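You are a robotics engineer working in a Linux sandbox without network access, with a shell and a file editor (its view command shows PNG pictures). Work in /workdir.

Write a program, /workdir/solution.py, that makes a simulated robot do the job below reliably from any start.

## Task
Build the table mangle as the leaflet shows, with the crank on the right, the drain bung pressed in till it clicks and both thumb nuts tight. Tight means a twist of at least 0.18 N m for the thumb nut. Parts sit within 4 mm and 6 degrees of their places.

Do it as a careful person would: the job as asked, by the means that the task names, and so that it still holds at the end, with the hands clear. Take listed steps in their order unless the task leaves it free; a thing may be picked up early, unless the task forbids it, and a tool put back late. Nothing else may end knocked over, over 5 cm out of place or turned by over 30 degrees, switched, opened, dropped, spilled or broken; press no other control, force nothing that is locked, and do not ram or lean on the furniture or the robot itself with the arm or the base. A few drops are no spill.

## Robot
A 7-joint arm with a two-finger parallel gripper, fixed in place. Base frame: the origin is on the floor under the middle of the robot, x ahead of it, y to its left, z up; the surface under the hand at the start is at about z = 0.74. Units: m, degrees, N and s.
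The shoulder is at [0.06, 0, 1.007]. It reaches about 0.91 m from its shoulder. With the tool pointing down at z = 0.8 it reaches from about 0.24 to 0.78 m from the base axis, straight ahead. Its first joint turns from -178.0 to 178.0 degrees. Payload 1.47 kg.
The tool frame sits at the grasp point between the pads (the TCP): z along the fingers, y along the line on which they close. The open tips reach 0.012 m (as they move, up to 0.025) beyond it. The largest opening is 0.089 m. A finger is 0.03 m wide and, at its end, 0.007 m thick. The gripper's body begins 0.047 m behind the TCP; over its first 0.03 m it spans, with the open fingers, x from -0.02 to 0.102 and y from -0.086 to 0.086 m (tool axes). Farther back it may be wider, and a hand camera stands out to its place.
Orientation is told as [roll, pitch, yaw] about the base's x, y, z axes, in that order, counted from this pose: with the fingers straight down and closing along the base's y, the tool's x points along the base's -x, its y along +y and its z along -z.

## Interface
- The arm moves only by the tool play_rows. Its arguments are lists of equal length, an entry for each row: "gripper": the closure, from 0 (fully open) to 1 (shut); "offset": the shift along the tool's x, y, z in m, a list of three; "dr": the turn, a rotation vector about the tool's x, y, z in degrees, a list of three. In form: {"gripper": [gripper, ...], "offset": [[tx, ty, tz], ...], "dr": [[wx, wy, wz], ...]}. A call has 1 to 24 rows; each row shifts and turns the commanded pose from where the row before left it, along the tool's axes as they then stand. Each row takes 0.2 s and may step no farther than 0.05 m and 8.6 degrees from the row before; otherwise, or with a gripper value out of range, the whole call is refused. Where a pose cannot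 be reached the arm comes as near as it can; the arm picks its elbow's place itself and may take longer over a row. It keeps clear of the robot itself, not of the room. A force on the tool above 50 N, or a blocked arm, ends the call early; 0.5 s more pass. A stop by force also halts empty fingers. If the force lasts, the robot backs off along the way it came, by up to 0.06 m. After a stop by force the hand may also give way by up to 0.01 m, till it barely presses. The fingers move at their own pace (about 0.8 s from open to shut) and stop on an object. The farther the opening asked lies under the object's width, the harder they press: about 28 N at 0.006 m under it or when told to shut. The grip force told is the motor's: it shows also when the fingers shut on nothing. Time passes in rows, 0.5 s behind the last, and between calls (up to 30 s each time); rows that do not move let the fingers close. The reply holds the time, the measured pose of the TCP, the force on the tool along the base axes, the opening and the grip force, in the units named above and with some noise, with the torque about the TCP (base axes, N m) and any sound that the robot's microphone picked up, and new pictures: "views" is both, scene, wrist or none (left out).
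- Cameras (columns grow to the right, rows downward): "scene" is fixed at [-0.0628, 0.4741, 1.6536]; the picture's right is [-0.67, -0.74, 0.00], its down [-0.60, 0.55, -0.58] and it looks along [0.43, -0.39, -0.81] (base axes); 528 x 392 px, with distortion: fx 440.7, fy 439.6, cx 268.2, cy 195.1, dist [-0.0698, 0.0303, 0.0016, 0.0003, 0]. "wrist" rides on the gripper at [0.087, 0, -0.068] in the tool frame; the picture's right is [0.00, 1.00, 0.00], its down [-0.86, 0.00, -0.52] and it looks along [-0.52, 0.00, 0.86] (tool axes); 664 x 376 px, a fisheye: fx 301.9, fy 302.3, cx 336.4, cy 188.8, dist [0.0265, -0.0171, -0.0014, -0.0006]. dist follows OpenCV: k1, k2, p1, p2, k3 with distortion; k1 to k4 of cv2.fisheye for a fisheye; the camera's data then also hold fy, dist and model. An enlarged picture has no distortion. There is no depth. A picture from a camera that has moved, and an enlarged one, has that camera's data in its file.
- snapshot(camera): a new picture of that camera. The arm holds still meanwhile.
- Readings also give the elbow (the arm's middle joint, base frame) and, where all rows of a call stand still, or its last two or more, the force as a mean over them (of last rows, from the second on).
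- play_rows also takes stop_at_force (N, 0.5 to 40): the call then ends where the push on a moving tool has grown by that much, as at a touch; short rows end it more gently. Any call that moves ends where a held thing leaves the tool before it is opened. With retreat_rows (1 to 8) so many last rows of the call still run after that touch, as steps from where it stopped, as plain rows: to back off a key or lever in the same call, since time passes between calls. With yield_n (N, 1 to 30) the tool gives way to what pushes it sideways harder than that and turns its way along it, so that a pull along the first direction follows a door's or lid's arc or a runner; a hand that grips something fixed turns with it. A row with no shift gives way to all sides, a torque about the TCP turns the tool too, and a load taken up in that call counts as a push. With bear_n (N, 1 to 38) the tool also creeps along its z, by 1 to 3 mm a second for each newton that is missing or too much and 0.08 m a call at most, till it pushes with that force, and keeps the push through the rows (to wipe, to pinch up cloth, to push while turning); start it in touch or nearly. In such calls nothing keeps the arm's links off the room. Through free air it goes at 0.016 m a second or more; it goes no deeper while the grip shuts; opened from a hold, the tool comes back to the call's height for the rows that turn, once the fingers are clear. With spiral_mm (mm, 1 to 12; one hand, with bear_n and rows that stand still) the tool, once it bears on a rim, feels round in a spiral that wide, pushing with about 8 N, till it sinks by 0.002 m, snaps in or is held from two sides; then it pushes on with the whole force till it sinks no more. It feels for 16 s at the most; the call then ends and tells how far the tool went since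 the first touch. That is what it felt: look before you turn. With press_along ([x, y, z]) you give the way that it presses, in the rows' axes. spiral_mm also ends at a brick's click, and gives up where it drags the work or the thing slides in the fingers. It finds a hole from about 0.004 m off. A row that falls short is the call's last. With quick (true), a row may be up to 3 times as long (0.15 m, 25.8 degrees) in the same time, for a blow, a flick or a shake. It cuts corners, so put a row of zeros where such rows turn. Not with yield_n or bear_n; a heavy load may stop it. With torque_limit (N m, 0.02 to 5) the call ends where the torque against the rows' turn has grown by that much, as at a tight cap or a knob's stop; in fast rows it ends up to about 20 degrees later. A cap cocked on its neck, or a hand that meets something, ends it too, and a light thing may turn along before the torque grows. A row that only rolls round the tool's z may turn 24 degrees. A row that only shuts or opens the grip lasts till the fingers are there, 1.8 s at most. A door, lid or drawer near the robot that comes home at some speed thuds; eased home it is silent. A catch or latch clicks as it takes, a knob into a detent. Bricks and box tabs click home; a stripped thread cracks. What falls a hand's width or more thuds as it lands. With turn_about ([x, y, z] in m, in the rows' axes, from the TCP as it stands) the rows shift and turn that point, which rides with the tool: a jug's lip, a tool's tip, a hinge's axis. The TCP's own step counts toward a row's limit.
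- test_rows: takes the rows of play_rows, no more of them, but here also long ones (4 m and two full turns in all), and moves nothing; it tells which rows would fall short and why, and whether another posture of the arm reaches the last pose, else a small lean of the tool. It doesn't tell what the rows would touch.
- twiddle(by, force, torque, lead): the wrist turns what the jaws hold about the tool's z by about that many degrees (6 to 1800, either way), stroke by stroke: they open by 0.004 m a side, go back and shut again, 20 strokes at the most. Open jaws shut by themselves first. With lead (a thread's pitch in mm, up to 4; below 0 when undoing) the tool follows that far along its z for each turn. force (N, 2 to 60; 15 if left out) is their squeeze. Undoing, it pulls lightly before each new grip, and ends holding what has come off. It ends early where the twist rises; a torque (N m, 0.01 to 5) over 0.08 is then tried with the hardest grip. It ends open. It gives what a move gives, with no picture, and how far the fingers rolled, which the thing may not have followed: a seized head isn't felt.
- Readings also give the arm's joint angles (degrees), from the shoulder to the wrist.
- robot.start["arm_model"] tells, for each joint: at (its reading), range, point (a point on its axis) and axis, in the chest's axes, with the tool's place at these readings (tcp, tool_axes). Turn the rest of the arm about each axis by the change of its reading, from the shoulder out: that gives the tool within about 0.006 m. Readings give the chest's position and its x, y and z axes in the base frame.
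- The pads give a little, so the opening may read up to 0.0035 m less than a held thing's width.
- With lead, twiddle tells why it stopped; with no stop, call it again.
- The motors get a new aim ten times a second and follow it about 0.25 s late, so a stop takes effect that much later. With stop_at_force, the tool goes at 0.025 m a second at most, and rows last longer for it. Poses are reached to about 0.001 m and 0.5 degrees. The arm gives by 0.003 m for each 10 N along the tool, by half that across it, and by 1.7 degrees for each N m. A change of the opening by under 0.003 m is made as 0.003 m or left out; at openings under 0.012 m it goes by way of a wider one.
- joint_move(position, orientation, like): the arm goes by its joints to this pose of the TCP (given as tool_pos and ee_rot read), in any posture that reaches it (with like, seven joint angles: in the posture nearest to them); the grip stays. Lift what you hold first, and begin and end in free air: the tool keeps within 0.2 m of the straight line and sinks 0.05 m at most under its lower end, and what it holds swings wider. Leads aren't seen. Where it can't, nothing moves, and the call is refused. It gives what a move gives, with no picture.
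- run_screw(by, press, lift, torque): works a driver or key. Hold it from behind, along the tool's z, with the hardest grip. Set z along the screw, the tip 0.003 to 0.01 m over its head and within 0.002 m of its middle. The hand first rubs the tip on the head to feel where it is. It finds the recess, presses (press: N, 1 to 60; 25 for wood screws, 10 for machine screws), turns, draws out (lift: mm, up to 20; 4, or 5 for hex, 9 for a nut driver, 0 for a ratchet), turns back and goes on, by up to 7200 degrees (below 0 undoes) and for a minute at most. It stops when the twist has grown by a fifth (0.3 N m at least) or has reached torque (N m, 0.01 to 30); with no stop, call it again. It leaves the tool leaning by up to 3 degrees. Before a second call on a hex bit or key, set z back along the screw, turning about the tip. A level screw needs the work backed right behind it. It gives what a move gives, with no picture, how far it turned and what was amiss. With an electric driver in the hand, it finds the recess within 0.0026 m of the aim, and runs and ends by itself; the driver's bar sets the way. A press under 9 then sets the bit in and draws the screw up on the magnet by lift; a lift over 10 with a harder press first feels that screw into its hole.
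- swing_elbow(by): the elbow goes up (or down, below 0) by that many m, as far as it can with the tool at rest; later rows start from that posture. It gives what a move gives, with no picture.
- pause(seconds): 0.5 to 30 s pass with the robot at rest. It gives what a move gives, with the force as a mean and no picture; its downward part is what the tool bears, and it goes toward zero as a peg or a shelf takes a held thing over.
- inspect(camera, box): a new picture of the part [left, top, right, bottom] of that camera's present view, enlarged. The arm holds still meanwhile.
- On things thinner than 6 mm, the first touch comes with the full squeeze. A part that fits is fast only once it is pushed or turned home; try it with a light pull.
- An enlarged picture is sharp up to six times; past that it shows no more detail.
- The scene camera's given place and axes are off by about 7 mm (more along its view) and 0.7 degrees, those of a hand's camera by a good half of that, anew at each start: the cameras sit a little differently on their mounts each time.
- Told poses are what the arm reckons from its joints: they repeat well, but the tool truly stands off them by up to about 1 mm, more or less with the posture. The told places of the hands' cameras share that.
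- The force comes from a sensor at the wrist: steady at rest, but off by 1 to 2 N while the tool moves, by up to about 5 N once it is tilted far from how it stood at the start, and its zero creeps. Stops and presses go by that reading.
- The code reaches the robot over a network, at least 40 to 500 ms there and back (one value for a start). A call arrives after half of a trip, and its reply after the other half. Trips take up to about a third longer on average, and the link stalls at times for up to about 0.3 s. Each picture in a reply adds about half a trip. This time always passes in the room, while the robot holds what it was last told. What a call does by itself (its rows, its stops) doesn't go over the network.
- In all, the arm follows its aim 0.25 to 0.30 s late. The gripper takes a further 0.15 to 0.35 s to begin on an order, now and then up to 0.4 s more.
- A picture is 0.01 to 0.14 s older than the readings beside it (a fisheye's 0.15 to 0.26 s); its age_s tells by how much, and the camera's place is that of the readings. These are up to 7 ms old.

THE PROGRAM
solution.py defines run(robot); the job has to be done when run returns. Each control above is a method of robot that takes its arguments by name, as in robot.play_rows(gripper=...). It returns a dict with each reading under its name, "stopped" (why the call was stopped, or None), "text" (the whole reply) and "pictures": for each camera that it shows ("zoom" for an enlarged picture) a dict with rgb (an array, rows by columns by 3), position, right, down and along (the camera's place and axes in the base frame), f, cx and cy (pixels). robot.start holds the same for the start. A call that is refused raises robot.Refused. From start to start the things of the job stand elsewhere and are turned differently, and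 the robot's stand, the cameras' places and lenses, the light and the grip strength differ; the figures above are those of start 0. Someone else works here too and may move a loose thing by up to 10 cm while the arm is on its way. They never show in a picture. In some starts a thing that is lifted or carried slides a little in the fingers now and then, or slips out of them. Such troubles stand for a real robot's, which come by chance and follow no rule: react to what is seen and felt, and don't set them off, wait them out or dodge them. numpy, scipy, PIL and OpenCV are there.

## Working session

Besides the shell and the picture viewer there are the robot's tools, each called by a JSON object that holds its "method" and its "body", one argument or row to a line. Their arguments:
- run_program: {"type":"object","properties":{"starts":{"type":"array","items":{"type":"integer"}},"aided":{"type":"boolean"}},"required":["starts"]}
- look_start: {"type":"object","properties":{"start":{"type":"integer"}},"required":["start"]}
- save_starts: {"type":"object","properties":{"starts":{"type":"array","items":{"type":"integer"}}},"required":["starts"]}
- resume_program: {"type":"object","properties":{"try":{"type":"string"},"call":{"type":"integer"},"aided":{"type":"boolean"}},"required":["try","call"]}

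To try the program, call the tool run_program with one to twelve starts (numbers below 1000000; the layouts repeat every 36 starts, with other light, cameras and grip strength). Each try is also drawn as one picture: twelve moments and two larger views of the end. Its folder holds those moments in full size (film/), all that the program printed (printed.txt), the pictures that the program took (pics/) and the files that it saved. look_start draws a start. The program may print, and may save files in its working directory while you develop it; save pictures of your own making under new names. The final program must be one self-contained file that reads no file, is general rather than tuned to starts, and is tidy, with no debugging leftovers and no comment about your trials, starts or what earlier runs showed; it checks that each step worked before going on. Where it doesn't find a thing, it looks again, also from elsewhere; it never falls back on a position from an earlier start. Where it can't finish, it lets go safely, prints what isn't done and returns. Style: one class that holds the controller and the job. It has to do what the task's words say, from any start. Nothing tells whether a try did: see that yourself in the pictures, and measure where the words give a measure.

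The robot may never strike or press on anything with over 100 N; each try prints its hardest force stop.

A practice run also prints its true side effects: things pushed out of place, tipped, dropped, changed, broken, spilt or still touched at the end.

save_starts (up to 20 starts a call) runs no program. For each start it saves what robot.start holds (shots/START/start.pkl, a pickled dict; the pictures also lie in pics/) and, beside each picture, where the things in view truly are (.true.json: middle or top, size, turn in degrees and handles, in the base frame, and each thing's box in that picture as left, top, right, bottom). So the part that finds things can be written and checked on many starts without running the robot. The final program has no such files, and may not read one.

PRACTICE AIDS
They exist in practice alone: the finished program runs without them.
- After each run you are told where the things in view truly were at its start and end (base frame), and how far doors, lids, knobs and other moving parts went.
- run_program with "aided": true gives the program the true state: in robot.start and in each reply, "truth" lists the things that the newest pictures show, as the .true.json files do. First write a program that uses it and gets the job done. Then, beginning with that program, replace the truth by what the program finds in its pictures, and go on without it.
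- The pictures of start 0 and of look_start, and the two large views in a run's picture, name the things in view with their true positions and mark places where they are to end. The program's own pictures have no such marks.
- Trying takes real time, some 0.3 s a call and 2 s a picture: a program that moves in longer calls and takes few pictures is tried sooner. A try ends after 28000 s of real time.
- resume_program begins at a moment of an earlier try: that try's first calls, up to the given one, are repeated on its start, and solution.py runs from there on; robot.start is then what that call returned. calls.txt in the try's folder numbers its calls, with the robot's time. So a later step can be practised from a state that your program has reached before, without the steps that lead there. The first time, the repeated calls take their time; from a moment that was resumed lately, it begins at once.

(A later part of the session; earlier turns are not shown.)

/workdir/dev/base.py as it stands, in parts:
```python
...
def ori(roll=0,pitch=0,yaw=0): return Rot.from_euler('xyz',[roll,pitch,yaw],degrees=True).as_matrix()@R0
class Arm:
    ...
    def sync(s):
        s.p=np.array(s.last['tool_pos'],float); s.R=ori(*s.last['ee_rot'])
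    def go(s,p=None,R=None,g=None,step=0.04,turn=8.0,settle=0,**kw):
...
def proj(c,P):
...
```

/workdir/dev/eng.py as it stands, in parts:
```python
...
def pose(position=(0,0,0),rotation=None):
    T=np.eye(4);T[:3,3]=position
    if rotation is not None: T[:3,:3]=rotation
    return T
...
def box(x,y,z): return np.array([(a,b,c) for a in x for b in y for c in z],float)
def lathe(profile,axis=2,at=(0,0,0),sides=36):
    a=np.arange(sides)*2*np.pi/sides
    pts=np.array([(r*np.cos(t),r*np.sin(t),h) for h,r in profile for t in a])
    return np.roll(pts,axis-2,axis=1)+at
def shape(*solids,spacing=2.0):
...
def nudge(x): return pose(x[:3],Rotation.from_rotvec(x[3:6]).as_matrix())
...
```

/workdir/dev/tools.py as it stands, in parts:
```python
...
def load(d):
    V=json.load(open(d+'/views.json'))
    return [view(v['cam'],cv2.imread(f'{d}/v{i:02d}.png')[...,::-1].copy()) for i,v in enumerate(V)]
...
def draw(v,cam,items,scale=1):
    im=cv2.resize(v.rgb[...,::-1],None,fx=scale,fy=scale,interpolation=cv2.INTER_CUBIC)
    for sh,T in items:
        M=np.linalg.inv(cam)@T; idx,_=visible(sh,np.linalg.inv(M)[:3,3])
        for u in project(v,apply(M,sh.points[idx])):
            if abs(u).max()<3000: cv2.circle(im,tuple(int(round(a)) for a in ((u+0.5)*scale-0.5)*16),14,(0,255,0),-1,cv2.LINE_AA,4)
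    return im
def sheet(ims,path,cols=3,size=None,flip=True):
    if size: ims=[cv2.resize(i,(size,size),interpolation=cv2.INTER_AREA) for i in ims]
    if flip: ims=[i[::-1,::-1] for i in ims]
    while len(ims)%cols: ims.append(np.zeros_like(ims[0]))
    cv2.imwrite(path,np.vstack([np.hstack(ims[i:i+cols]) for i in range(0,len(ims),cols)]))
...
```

View /tmp/a.png

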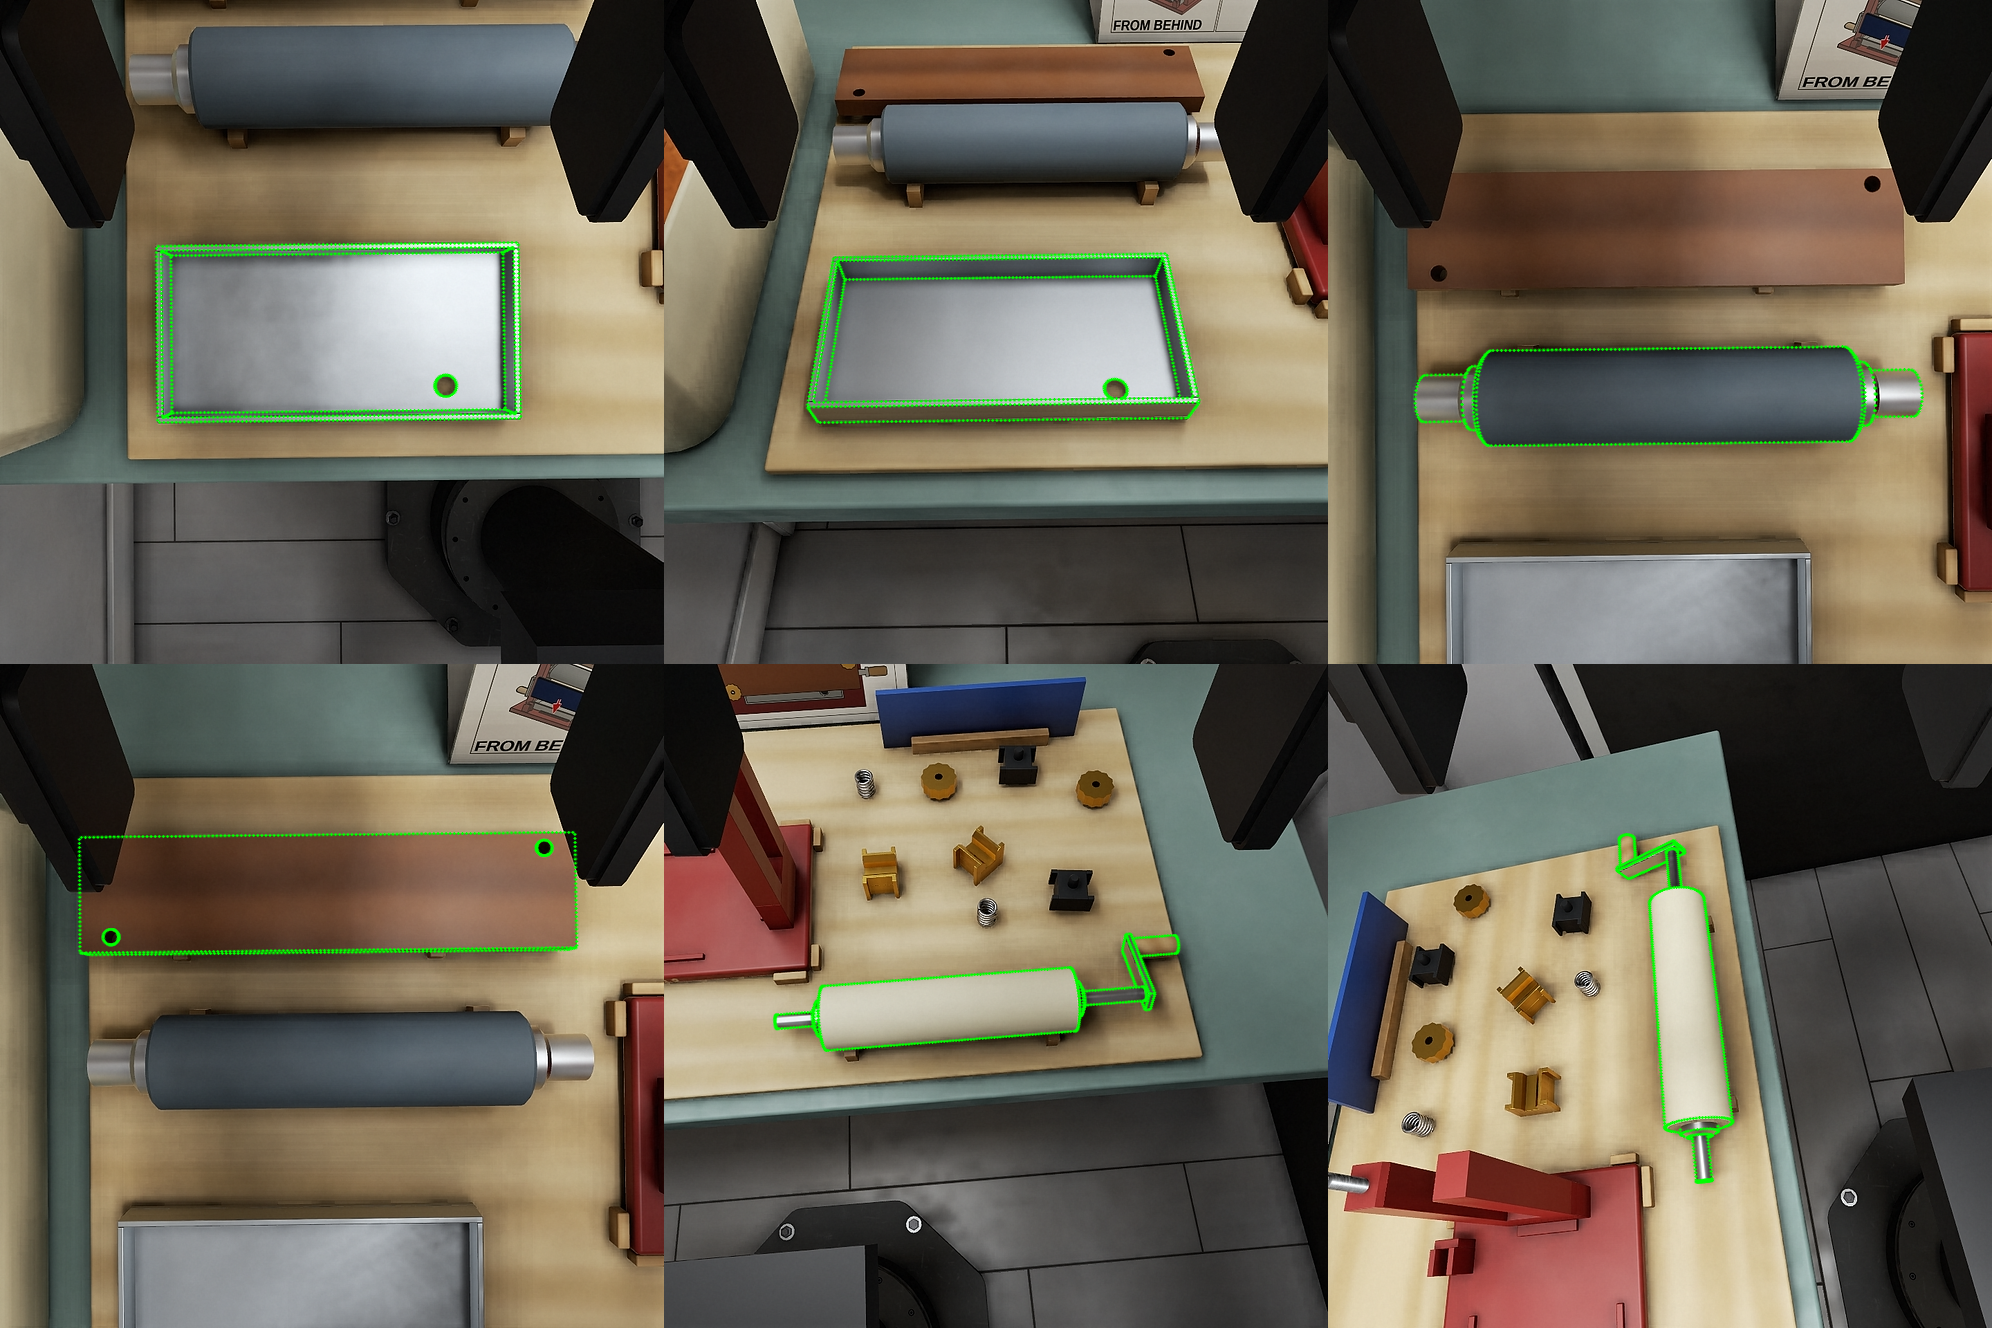

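```bash
cd /workdir
cat dev/base.py > solution.py; cat >> solution.py <<'E'
def run(robot):
    a=Arm(robot); log=[]
    def keep(z,r,name):
        c=z['pictures'].get('zoom') or z['pictures']['wrist']; n=len(log)
        cv2.imwrite(f'v{n:02d}.png',c['rgb'][...,::-1])
        log.append(dict(name=name,tool_pos=r['tool_pos'],ee_rot=r['ee_rot'],gap=r['finger_gap'],cam={k:(v.tolist() if hasattr(v,'tolist') else v) for k,v in c.items() if k!='rgb'}))
        json.dump(log,open('views.json','w'))
    def pr(r): print(r['time'],r['tool_pos'],r['ee_rot'],r['joint angles'],r['elbow'],r['finger_gap'],r['stopped'])
    a.last=robot.joint_move(position=[0.42,0.03,1.06],orientation=[0,0,-179],like=[0,-20,0,90,0,110,0]); print(a.last['text']); a.sync()
    sc=robot.start['pictures']['scene']; al=np.array(sc['along']); ri=np.array(sc['right'])
    P=np.array([0.33,0.2,1.1])
    def hand(R,g,name):
        r=a.go(P,R,g,settle=6); pr(r)
        u,v=proj(sc,P-R[:,2]*0.08)[0]
        z=robot.inspect(camera='scene',box=[max(0,int(u-100)),max(0,int(v-100)),min(528,int(u+100)),min(392,int(v+100))]); keep(z,r,name)
    P=np.array([0.25,0.3,0.93]); a.go([0.25,0.3,1.06])
    yaw=np.degrees(np.arctan2(al[1],al[0]))
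    def facing(psi,tilt): return Rot.from_rotvec(np.radians(tilt)*ri/np.linalg.norm(ri)).as_matrix()@ori(0,0,psi-180)
    hand(facing(yaw+90,-30),0,'side');hand(facing(yaw+90,-30),1,'side shut')
    hand(facing(yaw+180,-30),1,'front shut');hand(facing(yaw+180,-30),0.7,'front');hand(facing(yaw+180,-30),0,'front open')
    r=a.go([0.25,0.3,1.06],ori(0,0,-130));pr(r)
    for p,psi in (([0.4,0.3,1.03],90),([0.42,0,1.03],-90),([0.5,-0.3,1.03],-90),([0.5,-0.3,0.85],0),([0.5,-0.3,0.85],90),([0.5,-0.3,1.03],90),([0.3,0,1.03],90),([0.3,0,1.03],-90),([0.45,0.3,1.03],-90)):
        a.go(R=ori(0,0,-180)); pr(a.go(p,ori(0,0,psi-180),settle=2))
    a.go(R=ori(0,0,-180)); a.go([0.45,-0.25,1.03]); a.go([0.45,-0.25,0.86])
    for g in (0,0.2,0.4,0.5,0.6,0.7,0.8,0.9,1):
        r=a.go(g=g,settle=6,views='wrist'); pr(r); keep(r,r,'fingers')
    z=robot.inspect(camera='wrist',box=[266,190,406,376]); keep(z,r,'tips'); print(z['text'])
    for b in ([0,0,664,376],[100,0,564,376],[150,0,514,376],[300,150,364,214],[320,170,344,194],[200,150,464,214]):
        z=robot.inspect(camera='wrist',box=b); c=z['pictures']['zoom']; print(b,z['text'],c['f'],c['cx'],c['cy'],c['rgb'].shape,c['along'])
E
```

```text
(no output)
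```

{"method": "run_program", "body": {
  "starts": [0]
}}

```text
start 0: the program ran to its end; ended at 110 s after 50 calls; force stops 0; side effects: none; picture: runs/008_start0/film.png
truly, at the start (base frame, m): drip pan middle [0.33, 0.32, 0.759], turned -90.0 degrees; crank roller middle [0.319, -0.222, 0.771], turned 0.0 degrees; plain roller middle [0.45, 0.3, 0.776], turned -7.0 degrees; bronze bearing middle [0.425, -0.15, 0.762], turned -90.0 degrees; pressure block middle [0.522, -0.268, 0.765], turned 176.0 degrees; pressure spring middle [0.516, -0.139, 0.76], turned 144.0 degrees; bronze bearing middle [0.435, -0.227, 0.762], turned 41.0 degrees; pressure block middle [0.397, -0.294, 0.765], turned 174.0 degrees; pressure spring middle [0.385, -0.229, 0.76], turned 107.0 degrees; top bar middle [0.53, 0.305, 0.763], turned -90.0 degrees; splash guard middle [0.565, -0.24, 0.779], turned -90.0 degrees; thumb nut middle [0.514, -0.201, 0.757], turned 12.0 degrees; thumb nut middle [0.495, -0.33, 0.757], turned -90.0 degrees; drain bung middle [0.3, 0.092, 0.757], turned 50.0 degrees; mangle leaflet middle [0.675, 0.03, 0.883], turned -90.0 degrees; mangle frame middle [0.414, 0.03, 0.846], turned -90.0 degrees
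truly, at the end (base frame, m): drip pan middle [0.33, 0.32, 0.759], turned -90.0 degrees; crank roller middle [0.319, -0.222, 0.771], turned 0.0 degrees; plain roller middle [0.45, 0.3, 0.776], turned -7.0 degrees; bronze bearing middle [0.425, -0.15, 0.762], turned -90.0 degrees; pressure block middle [0.522, -0.268, 0.765], turned 176.0 degrees; pressure spring middle [0.516, -0.139, 0.76], turned 144.0 degrees; bronze bearing middle [0.435, -0.227, 0.762], turned 41.0 degrees; pressure block middle [0.397, -0.294, 0.765], turned 174.0 degrees; pressure spring middle [0.385, -0.229, 0.76], turned 107.0 degrees; top bar middle [0.53, 0.305, 0.763], turned -90.0 degrees; splash guard middle [0.565, -0.24, 0.779], turned -90.0 degrees; thumb nut middle [0.514, -0.201, 0.757], turned 12.0 degrees; thumb nut middle [0.495, -0.33, 0.757], turned -90.0 degrees; drain bung middle [0.3, 0.092, 0.757], turned 50.0 degrees; mangle frame middle [0.414, 0.03, 0.846], turned -90.0 degrees; mangle board middle [0.43, 0.03, 0.751], turned -90.0 degrees
 1.2649] 0.0888 None
59.1 [0.4992, -0.2997, 1.0305] [-0.2, 0.0, -90.1] [-38.6, 10.6, 4.9, 93.5, -1.0, 76.1, -123.5] [0.145, -0.062, 1.285] 0.0888 None
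65.5 [0.299, 0.0006, 1.0309] [-0.2, -0.1, -90.0] [-10.1, -49.2, 6.9, 145.1, 5.2, 84.0, -96.2] [-0.1239, 0.039, 1.2378] 0.0888 None
71.9 [0.2994, 0.001, 1.0303] [0.1, 0.0, 89.9] [-17.8, -50.1, 12.0, 145.1, 9.3, 84.5, 79.1] [-0.119, 0.0688, 1.2341] 0.0888 None
78.3 [0.45, 0.3001, 1.0303] [0.0, -0.1, 89.8] [-0.3, 3.2, 38.9, 103.6, -2.0, 73.9, 129.3] [0.117, 0.033, 1.297] 0.0888 None
89.8 [0.4496, -0.2495, 0.8618] [0.2, -0.1, 180.0] [-26.0, 6.9, -6.7, 127.4, 0.9, 45.8, -33.2] [0.136, -0.044, 1.2917] 0.0888 None
92.5 [0.4496, -0.2495, 0.8618] [0.2, -0.1, 180.0] [-26.0, 6.9, -6.7, 127.4, 0.9, 45.8, -33.2] [0.136, -0.044, 1.2917] 0.0708 None
94.9 [0.4496, -0.2495, 0.8618] [0.2, -0.1, 180.0] [-26.0, 6.9, -6.7, 127.4, 0.9, 45.8, -33.2] [0.1349, -0.0442, 1.292] 0.0528 None
97.3 [0.4496, -0.2495, 0.8618] [0.2, -0.1, 180.0] [-26.0, 6.9, -6.7, 127.4, 0.9, 45.8, -33.2] [0.136, -0.0441, 1.2921] 0.0449 None
99.8 [0.4496, -0.2495, 0.8618] [0.2, -0.1, 180.0] [-26.0, 6.9, -6.7, 127.4, 0.9, 45.8, -33.2] [0.136, -0.0441, 1.2921] 0.036 None
102.2 [0.4496, -0.2495, 0.8618] [0.2, -0.1, 180.0] [-26.0, 6.9, -6.7, 127.4, 0.9, 45.8, -33.2] [0.136, -0.0441, 1.2921] 0.0269 None
104.7 [0.4496, -0.2495, 0.8618] [0.2, -0.1, 180.0] [-26.0, 6.9, -6.7, 127.4, 0.9, 45.8, -33.2] [0.136, -0.0441, 1.2921] 0.018 None
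107.1 [0.4496, -0.2495, 0.8618] [0.2, -0.1, 180.0] [-26.0, 6.9, -6.7, 127.4, 0.9, 45.8, -33.2] [0.136, -0.0441, 1.2921] 0.0079 None
109.5 [0.4496, -0.2495, 0.8618] [0.2, -0.1, 180.0] [-26.0, 6.9, -6.7, 127.4, 0.9, 45.8, -33.2] [0.136, -0.0441, 1.2921] 0.0 None
3.07 times; it has an f, cx and cy of its own
[0, 0, 664, 376] 0.51 times; it has an f, cx and cy of its own 154.8 331.8 331.8 (664, 664, 3) [-0.518  -0.0019 -0.8553]
[100, 0, 564, 376] 0.94 times; it has an f, cx and cy of its own 285.2 342.6 333.5 (664, 664, 3) [-0.518  -0.0019 -0.8554]
[150, 0, 514, 376] 1.31 times; it has an f, cx and cy of its own 396.3 342.4 333.8 (664, 664, 3) [-0.518  -0.0019 -0.8554]
[300, 150, 364, 214] 8.20 times; it has an f, cx and cy of its own 2477.0 368.4 388.3 (664, 664, 3) [-0.518  -0.0019 -0.8553]
[320, 170, 344, 194] 8.20 times; it has an f, cx and cy of its own 2477.0 368.4 387.2 (664, 664, 3) [-0.518  -0.0019 -0.8553]
[200, 150, 464, 214] 2.35 times; it has an f, cx and cy of its own 710.1 344.4 349.1 (664, 664, 3) [-0.518  -0.0019 -0.8553]
```

```bash
cd /workdir/runs/008_start0; head -26 printed.txt; python3 -c "
import cv2,numpy as np
L=lambda i:cv2.resize(cv2.imread(f'v{i:02d}.png'),(560,560))
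cv2.imwrite('/tmp/a.png',np.vstack([np.hstack([L(i) for i in r]) for r in ((0,1,2),(3,4,14))]))
L=lambda i:cv2.imread(f'v{i:02d}.png')
cv2.imwrite('/tmp/b.png',np.vstack([np.hstack([L(i) for i in r]) for r in ((5,8),(10,13))]))
"
```

```text
time: 3.7
tool_pos: [0.4205, 0.03, 1.0597]
ee_rot: [0.0, 0.1, -178.9]
ft_force: [0.0, 0.2, -0.2]
torque: [-0.03, 0.01, -0.01]
finger_gap: 0.0888
grip_force: 0.0
joint angles: [1.5, -22.9, 2.6, 124.2, 1.1, 78.6, 2.7]
elbow: [-0.0058, 0.0011, 1.2972]
chest position: [0.0001, -0.0, 1.0072]
chest axes: [[1.0, 0.0, 0.0], [0.0, 1.0, 0.0], [0.0, 0.0, 1.0]]
9.1 [0.2495, 0.3008, 0.9305] [-30.0, 0.1, -132.6] [27.7, -18.0, 12.4, 143.8, 37.9, 64.1, -28.2] [0.0181, -0.0099, 1.3012] 0.0888 None
12.2 [0.2495, 0.3008, 0.9304] [-30.0, 0.1, -132.6] [27.7, -18.0, 12.4, 143.8, 37.9, 64.1, -28.2] [0.018, -0.009, 1.3011] 0.0 None
16.5 [0.2496, 0.3009, 0.9307] [-0.2, 29.9, -42.7] [37.3, -17.5, 3.5, 143.9, 35.1, 62.6, -115.7] [0.0279, -0.0212, 1.3021] 0.0 None
18.9 [0.2496, 0.3009, 0.9307] [-0.2, 29.9, -42.7] [37.3, -17.5, 3.5, 143.9, 35.1, 62.6, -115.7] [0.0279, -0.0212, 1.3021] 0.0269 None
22.2 [0.2495, 0.3009, 0.9307] [-0.3, 29.9, -42.7] [37.4, -17.5, 3.5, 143.9, 35.1, 62.6, -115.7] [0.0279, -0.0212, 1.3021] 0.0888 None
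25.3 [0.2506, 0.3007, 1.0611] [-0.2, -0.2, -130.1] [15.6, -29.4, 32.5, 124.1, 15.7, 81.9, -7.6] [-0.049, -0.001, 1.2841] 0.0888 None
30.7 [0.4003, 0.3006, 1.0303] [-0.1, 0.0, -90.0] [11.5, -5.4, 28.7, 111.7, 2.7, 73.2, -50.8] [0.0729, 0.0281, 1.3029] 0.0888 None
37.1 [0.4191, 0.0002, 1.0305] [0.0, 0.1, 89.9] [-19.7, -24.4, 16.5, 129.1, 6.9, 74.5, 83.6] [-0.0059, 0.039, 1.2951] 0.0888 None
43.5 [0.4989, -0.2999, 1.0307] [0.1, 0.0, 90.0] [-24.2, 10.7, -11.2, 93.5, 2.1, 76.1, 54.2] [0.1518, -0.0517, 1.285] 0.0888 None
48.5 [0.4985, -0.2995, 0.8503] [0.2, 0.0, 180.0] [-29.2, 19.4, -5.4, 112.2, 2.2, 48.3, -35.8] [0.1859, -0.0761, 1.266] 0.0888 None
52.7 [0.4987, -0.2995, 0.8506] [0.0, -0.1, -90.2] [-43.6, 19.7, 10.0, 112.0, -4.6, 48.6, -120.9] [0.173, -0.095, 1.2649] 0.0888 None
59.1 [0.4992, -0.2997, 1.0305] [-0.2, 0.0, -90.1] [-38.6, 10.6, 4.9, 93.5, -1.0, 76.1, -123.5] [0.145, -0.062, 1.285] 0.0888 None
65.5 [0.299, 0.0006, 1.0309] [-0.2, -0.1, -90.0] [-10.1, -49.2, 6.9, 145.1, 5.2, 84.0, -96.2] [-0.1239, 0.039, 1.2378] 0.0888 None
71.9 [0.2994, 0.001, 1.0303] [0.1, 0.0, 89.9] [-17.8, -50.1, 12.0, 145.1, 9.3, 84.5, 79.1] [-0.119, 0.0688, 1.2341] 0.0888 None
78.3 [0.45, 0.3001, 1.0303] [0.0, -0.1, 89.8] [-0.3, 3.2, 38.9, 103.6, -2.0, 73.9, 129.3] [0.117, 0.033, 1.297] 0.0888 None
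```

View /tmp/a.png

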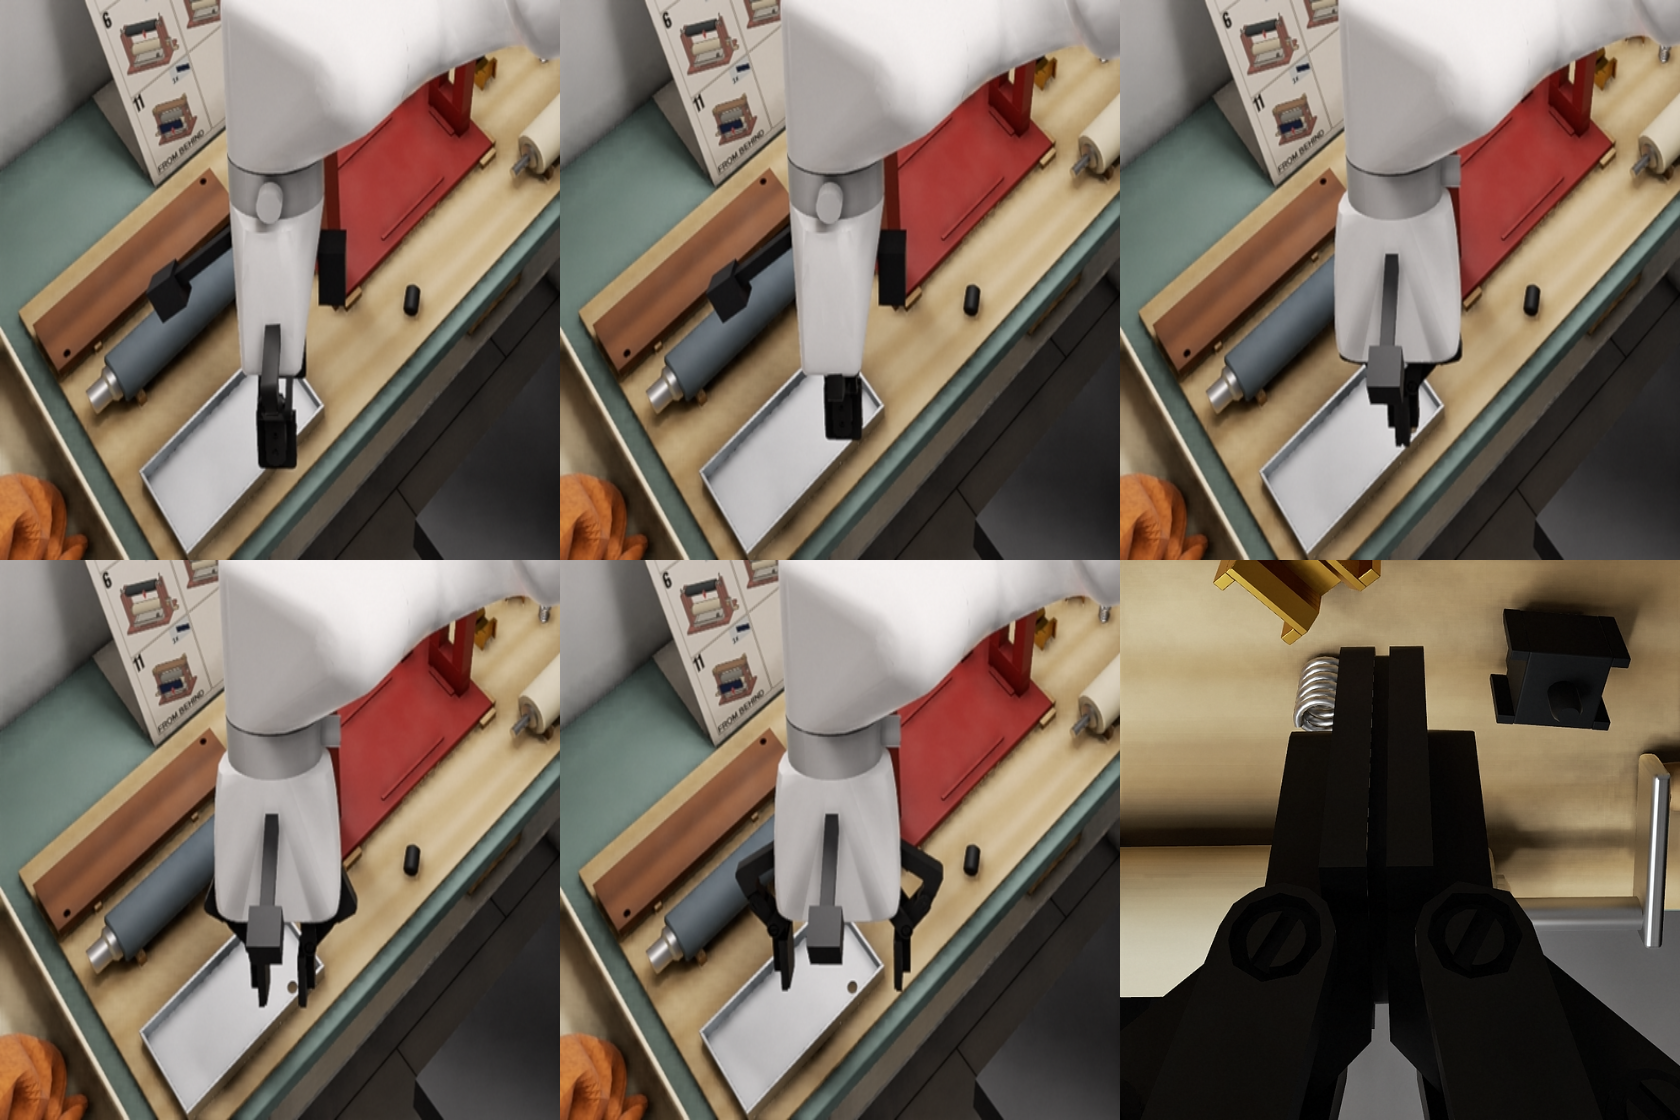

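View /tmp/b.png

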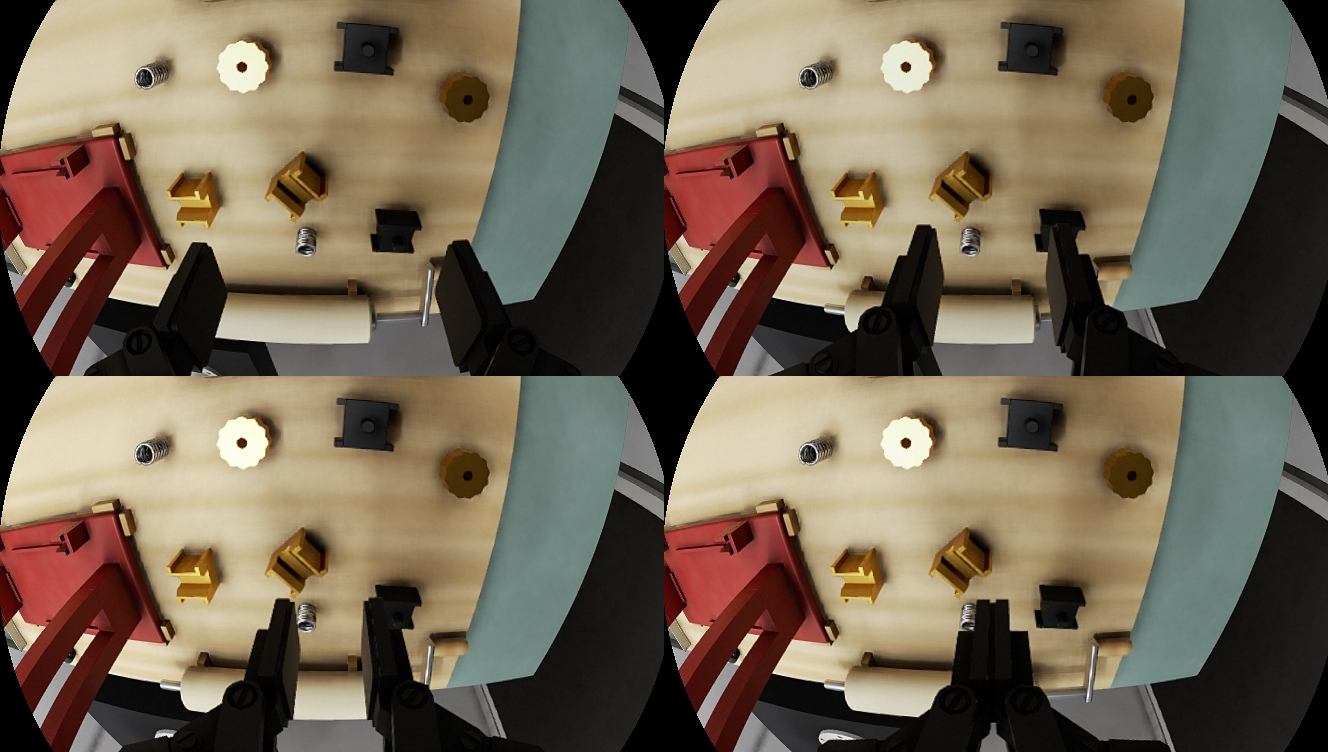

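```bash
cd /workdir/dev; cat > m5.py <<'E'
from tools import *
d='/workdir/runs/008_start0'
V=load(d);J=json.load(open(d+'/views.json'));C=np.load('C0.npy')
R0=np.diag([-1.,1,-1])
def hand(gap):
    g=gap*500; s=gap/0.11-0.149; tip=12+55*(np.sqrt(1-s*s)-0.7644)
    S=[np.vstack([box((-20,20),(-50,50),[-47]),box((-36,36),(-50,50),[-150])]),lathe(((-150,40),(-185,40))),
       box((76,108),(-14,14),(-96,-58)),np.vstack([box((84,92),(-6,6),(-92,-80)),box((28,34),(-6,6),(-142,-128))]),box((-58,-35),(-25,25),(-137,-78))]
    for k in(-1,1):
        S+=[box((-15,15),(k*g,k*(g+6.5)),(tip-42,tip)),box((-15,15),(k*(g+6.5),k*(g+13)),(tip-42,tip-13)),
          np.vstack([box((-12,12),(k*(g+5),k*(g+20)),[tip-42]),box((-12,12),(k*(g+15),k*(g+40)),[tip-66])]),
          np.vstack([box((-7,7),(k*(g+20),k*(g+40)),[tip-62]),box((-7,7),(k*40,k*50),[-98])])]
    return shape(*S,spacing=2.5)
out=[]
for i in (0,1,2,3,4):
    T=pose(J[i]['tool_pos'],Rotation.from_euler('xyz',J[i]['ee_rot'],degrees=True).as_matrix()@R0)
    out.append(cv2.resize(draw(V[i],V[i].pose@nudge(np.array([0.004,0.002,0,0,0,0])),[(hand(J[i]['gap']),T)],2)[100:950,100:950],(600,600),interpolation=cv2.INTER_AREA))
i=14;T=pose(J[i]['tool_pos'],Rotation.from_euler('xyz',J[i]['ee_rot'],degrees=True).as_matrix()@R0)
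im=draw(V[i],V[i].pose@C,[(hand(J[i]['gap']),T)]);out.append(cv2.resize((255*(im/255)**0.5).astype(np.uint8),(600,600)))
print(V[0].rgb.shape,V[0].f,np.linalg.inv(T)@V[i].pose)
sheet(out,'/tmp/a.png',flip=False)
E
python3 m5.py
```

```text
(393, 528, 3) [853.5 853.5] [[-5.82294407e-04 -8.56261287e-01 -5.16542611e-01  8.71815338e-02]
 [ 9.99999458e-01 -5.29421710e-05 -1.03953043e-03  8.37194011e-04]
 [ 8.62762773e-04 -5.16542937e-01  8.56260854e-01 -6.79497555e-02]
 [ 0.00000000e+00  0.00000000e+00  0.00000000e+00  1.00000000e+00]]
```

View /tmp/a.png

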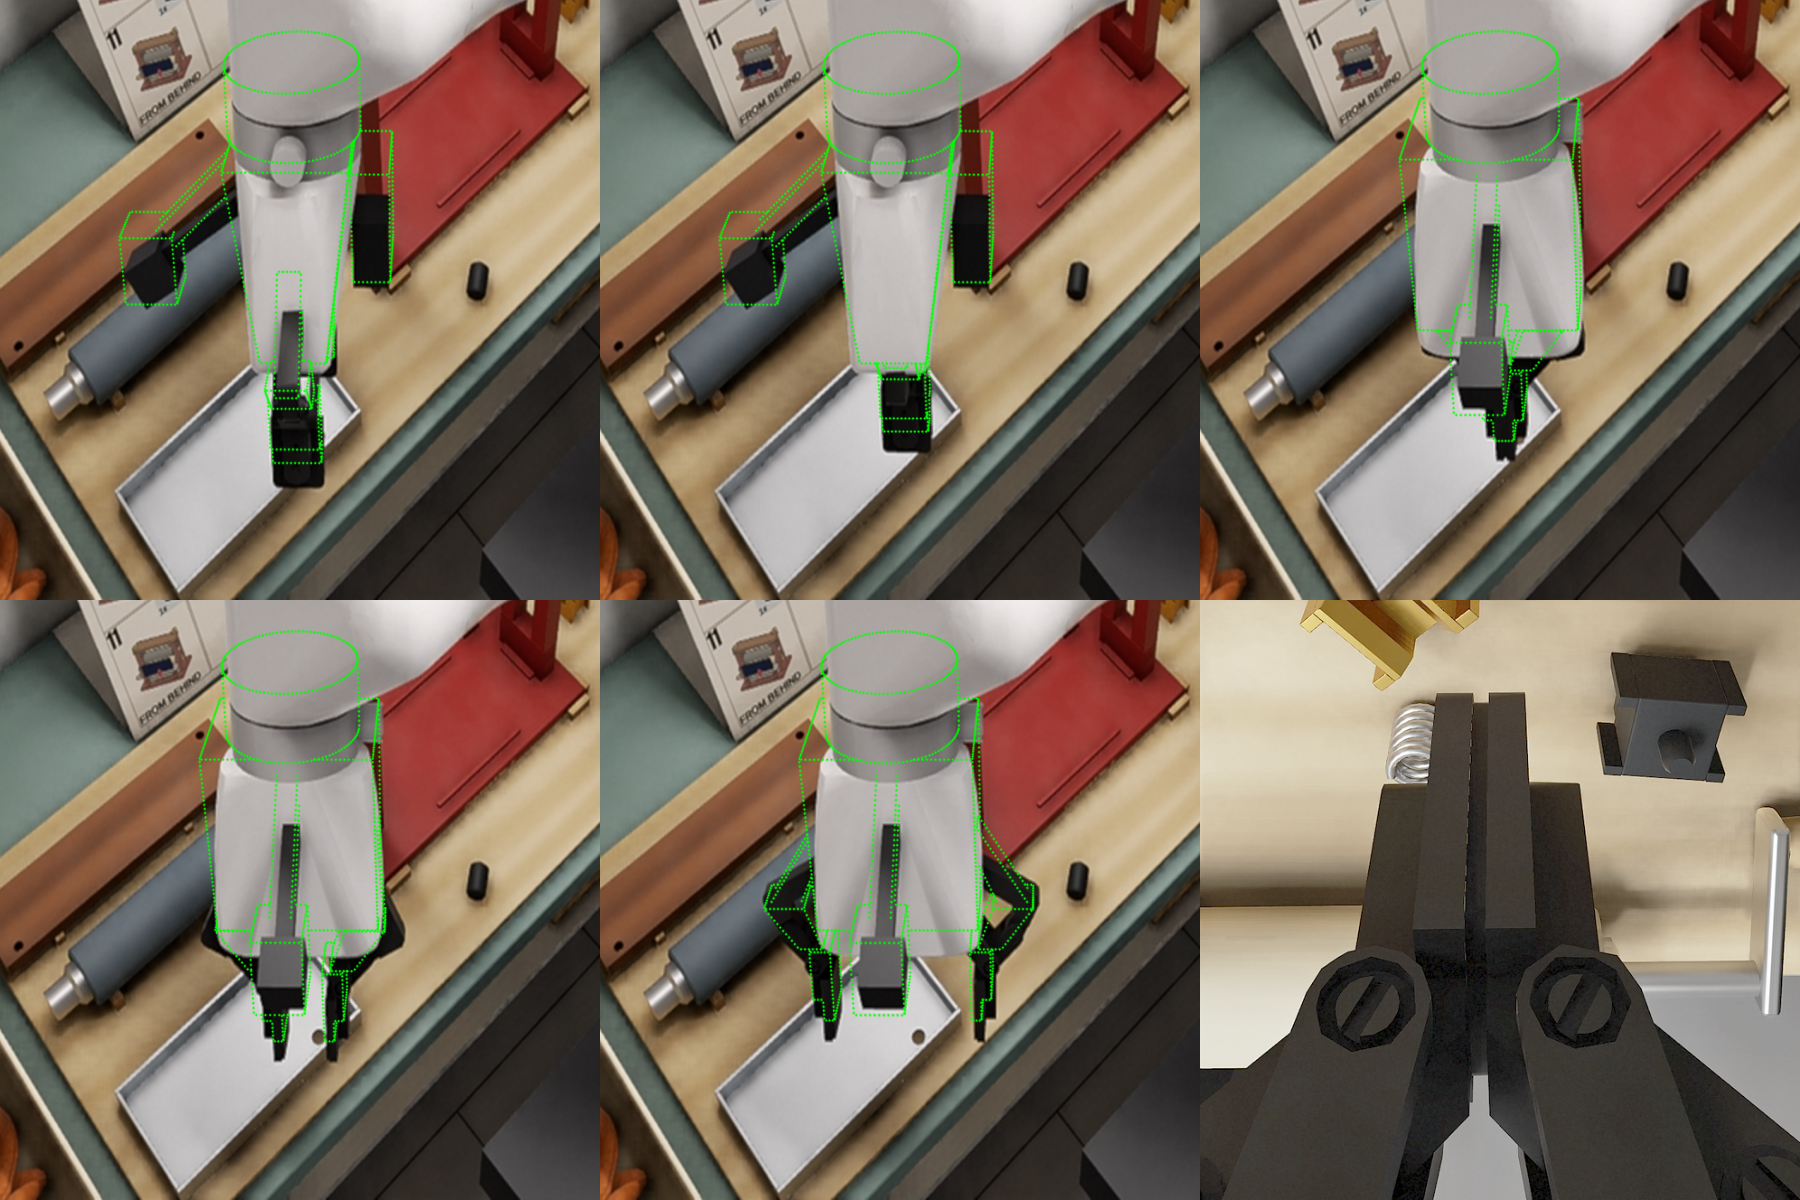

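```bash
cd /workdir
cat dev/base.py > solution.py; cat >> solution.py <<'E'
def run(robot):
    a=Arm(robot)
    a.last=robot.joint_move(position=[0.42,0.03,1.06],orientation=[0,0,-179],like=[0,-20,0,90,0,110,0]); a.sync()
    def pr(r,t=''): print(t,r['time'],((np.array(r['tool_pos'])-a.p)*1000).round(1),r['ee_rot'],r['ft_force'],r['stopped'] or '')
    pr(a.go([0.42,0.2,1.0],ori(0,0,180)),'move'); pr(a.go(settle=2),'wait');pr(a.go(settle=5),'wait')
    for k in range(5): pr(a.go(a.p-[0,0,0.005]),'down')
    for d in ([.3,0,0],[.3,0,0],[.3,0,0],[-.3,0,0],[-.3,0,0],[-.3,0,0],[0,.3,0],[0,.3,0],[0,.3,0],[0,-.3,0],[0,-.3,0],[0,-.3,0],[0,0,-5],[0,0,-5],[0,0,5],[0,0,5],[0,0,-5],[5,0,0],[0,5,0],[0,0,-5],[-5,0,0],[0,-5,0],[0,0,-5]):
        pr(a.go(a.p+np.array(d)/1000),str(d))
    a.go([0.3,0.0,1.03]);a.go([0.3,0.0,0.80],g=1)
    r=a.go([0.3,0.0,0.765],step=0.0015,stop_at_force=5); print(r['text']); print({k:v for k,v in r.items() if k not in('text',)})
    r=robot.play_rows(gripper=[1]*10,offset=[[0,0,0]]*10,dr=[[0,0,0]]*10,bear_n=20);print(r['text'])
    r=robot.play_rows(gripper=[1]*2,offset=[[0,0,-0.01]]*2,dr=[[0,0,0]]*2);print(r['text'])
    r=robot.test_rows(gripper=[1]*2,offset=[[0,0,-0.2],[0.7,0,0]],dr=[[0,0,0]]*2);print(r)
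    r=robot.test_rows(gripper=[1]*2,offset=[[0,0,-0.2],[0.1,0,0]],dr=[[0,0,0]]*2);print(r)
    print(robot.snapshot(camera='wrist').keys())
E
```

```text
(no output)
```

{"method": "run_program", "body": {
  "starts": [0]
}}

```text
start 0: the program ran to its end; ended at 43 s after 40 calls; force stops 0; side effects: none; picture: runs/009_start0/film.png
truly, at the start (base frame, m): drip pan middle [0.33, 0.32, 0.759], turned -90.0 degrees; crank roller middle [0.319, -0.222, 0.771], turned 0.0 degrees; plain roller middle [0.45, 0.3, 0.776], turned -7.0 degrees; bronze bearing middle [0.425, -0.15, 0.762], turned -90.0 degrees; pressure block middle [0.522, -0.268, 0.765], turned 176.0 degrees; pressure spring middle [0.516, -0.139, 0.76], turned 144.0 degrees; bronze bearing middle [0.435, -0.227, 0.762], turned 41.0 degrees; pressure block middle [0.397, -0.294, 0.765], turned 174.0 degrees; pressure spring middle [0.385, -0.229, 0.76], turned 107.0 degrees; top bar middle [0.53, 0.305, 0.763], turned -90.0 degrees; splash guard middle [0.565, -0.24, 0.779], turned -90.0 degrees; thumb nut middle [0.514, -0.201, 0.757], turned 12.0 degrees; thumb nut middle [0.495, -0.33, 0.757], turned -90.0 degrees; drain bung middle [0.3, 0.092, 0.757], turned 50.0 degrees; mangle leaflet middle [0.675, 0.03, 0.883], turned -90.0 degrees; mangle frame middle [0.414, 0.03, 0.846], turned -90.0 degrees
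truly, at the end (base frame, m): drip pan middle [0.33, 0.32, 0.759], turned -90.0 degrees; crank roller middle [0.319, -0.222, 0.771], turned 0.0 degrees; plain roller middle [0.45, 0.3, 0.776], turned 0.0 degrees; bronze bearing middle [0.425, -0.15, 0.762], turned -90.0 degrees; pressure block middle [0.522, -0.268, 0.765], turned 176.0 degrees; pressure spring middle [0.516, -0.139, 0.76], turned 144.0 degrees; top bar middle [0.53, 0.305, 0.763], turned -90.0 degrees; splash guard middle [0.565, -0.24, 0.779], turned -90.0 degrees; thumb nut middle [0.495, -0.33, 0.757], turned -90.0 degrees; drain bung middle [0.301, 0.093, 0.757], turned 37.0 degrees; mangle frame middle [0.414, 0.03, 0.846], turned -90.0 degrees; mangle board middle [0.43, 0.03, 0.751], turned -90.0 degrees; mangle leaflet middle [0.675, 0.03, 0.883], turned -90.0 degrees
75.1, -2.0, 24.5, 0.8]
elbow: [0.0117, -0.005, 1.3009]
joints allow a turn about the tool's z of: [190.0, -220.0]
chest position: [0.0001, -0.0, 1.0072]
chest axes: [[1.0, 0.0, 0.0], [0.0, 1.0, 0.0], [0.0, 0.0, 1.0]]
stopped in row 21: the force on the tool changed by as much as was asked; the commanded pose now lies on the row's line, as far along as the tool got
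{'stopped': "stopped in row 21: the force on the tool changed by as much as was asked; the commanded pose now lies on the row's line, as far along as the tool got", 'time': 39.4, 'tool_pos': [0.2991, -0.0002, 0.7734], 'ee_rot': [-0.3, -0.1, -179.9], 'ft_force': [-0.1, -0.1, -0.3], 'torque': [0.02, 0.0, 0.0], 'finger_gap': 0.0, 'grip_force': 22.9, 'joint angles': [2.4, -19.4, -3.4, 175.1, -2.0, 24.5, 0.8], 'elbow': [0.0117, -0.005, 1.3009], "joints allow a turn about the tool's z of": [190.0, -220.0], 'chest position': [0.0001, -0.0, 1.0072], 'chest axes': [[1.0, 0.0, 0.0], [0.0, 1.0, 0.0], [0.0, 0.0, 1.0]], 'stopped in row 21': "the force on the tool changed by as much as was asked; the commanded pose now lies on the row's line, as far along as the tool got", 'pictures': {}}
time: 42.0
tool_pos: [0.2993, -0.0002, 0.7733]
ee_rot: [-0.3, 0.0, -179.9]
ft_force: [-8.2, 0.4, 18.9]
mean force: [-8.33, 0.42, 19.31]
torque: [-0.05, 0.01, 0.0]
finger_gap: 0.0
grip_force: 21.8
joint angles: [2.3, -19.3, -3.3, 175.1, -2.0, 24.2, 0.9]
elbow: [0.013, -0.005, 1.3011]
joints allow a turn about the tool's z of: [190.0, -220.0]
chest position: [-0.0002, -0.0, 1.0072]
chest axes: [[1.0, 0.0, 0.0004], [0.0, 1.0, 0.0], [-0.0004, 0.0, 1.0]]
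time: 43.0
tool_pos: [0.2994, -0.0001, 0.7874]
ee_rot: [-0.3, -0.1, -179.9]
ft_force: [-0.2, 0.2, -0.4]
torque: [-0.02, -0.02, -0.01]
finger_gap: 0.0
grip_force: 22.7
joint angles: [2.2, -23.9, -3.2, 174.8, -2.0, 29.2, 0.9]
elbow: [-0.0112, -0.0057, 1.296]
joints allow a turn about the tool's z of: [200.0, -220.0]
chest position: [0.0001, -0.0, 1.0072]
chest axes: [[1.0, 0.0, 0.0], [0.0, 1.0, 0.0], [0.0, 0.0, 1.0]]
{'stopped': None, 'text': 'would fall short: row 2 (row 2: the arm is stretched; short by 0.256 m and 0.0 degrees; no clear posture reaches the last pose from here)', 'would fall short': 'row 2 (row 2: the arm is stretched; short by 0.256 m and 0.0 degrees; no clear posture reaches the last pose from here)', 'pictures': {}}
{'stopped': None, 'text': 'every row is in reach', 'every row is in reach': '', 'pictures': {}}
dict_keys(['stopped', 'text', 'taken', 'pictures'])
```

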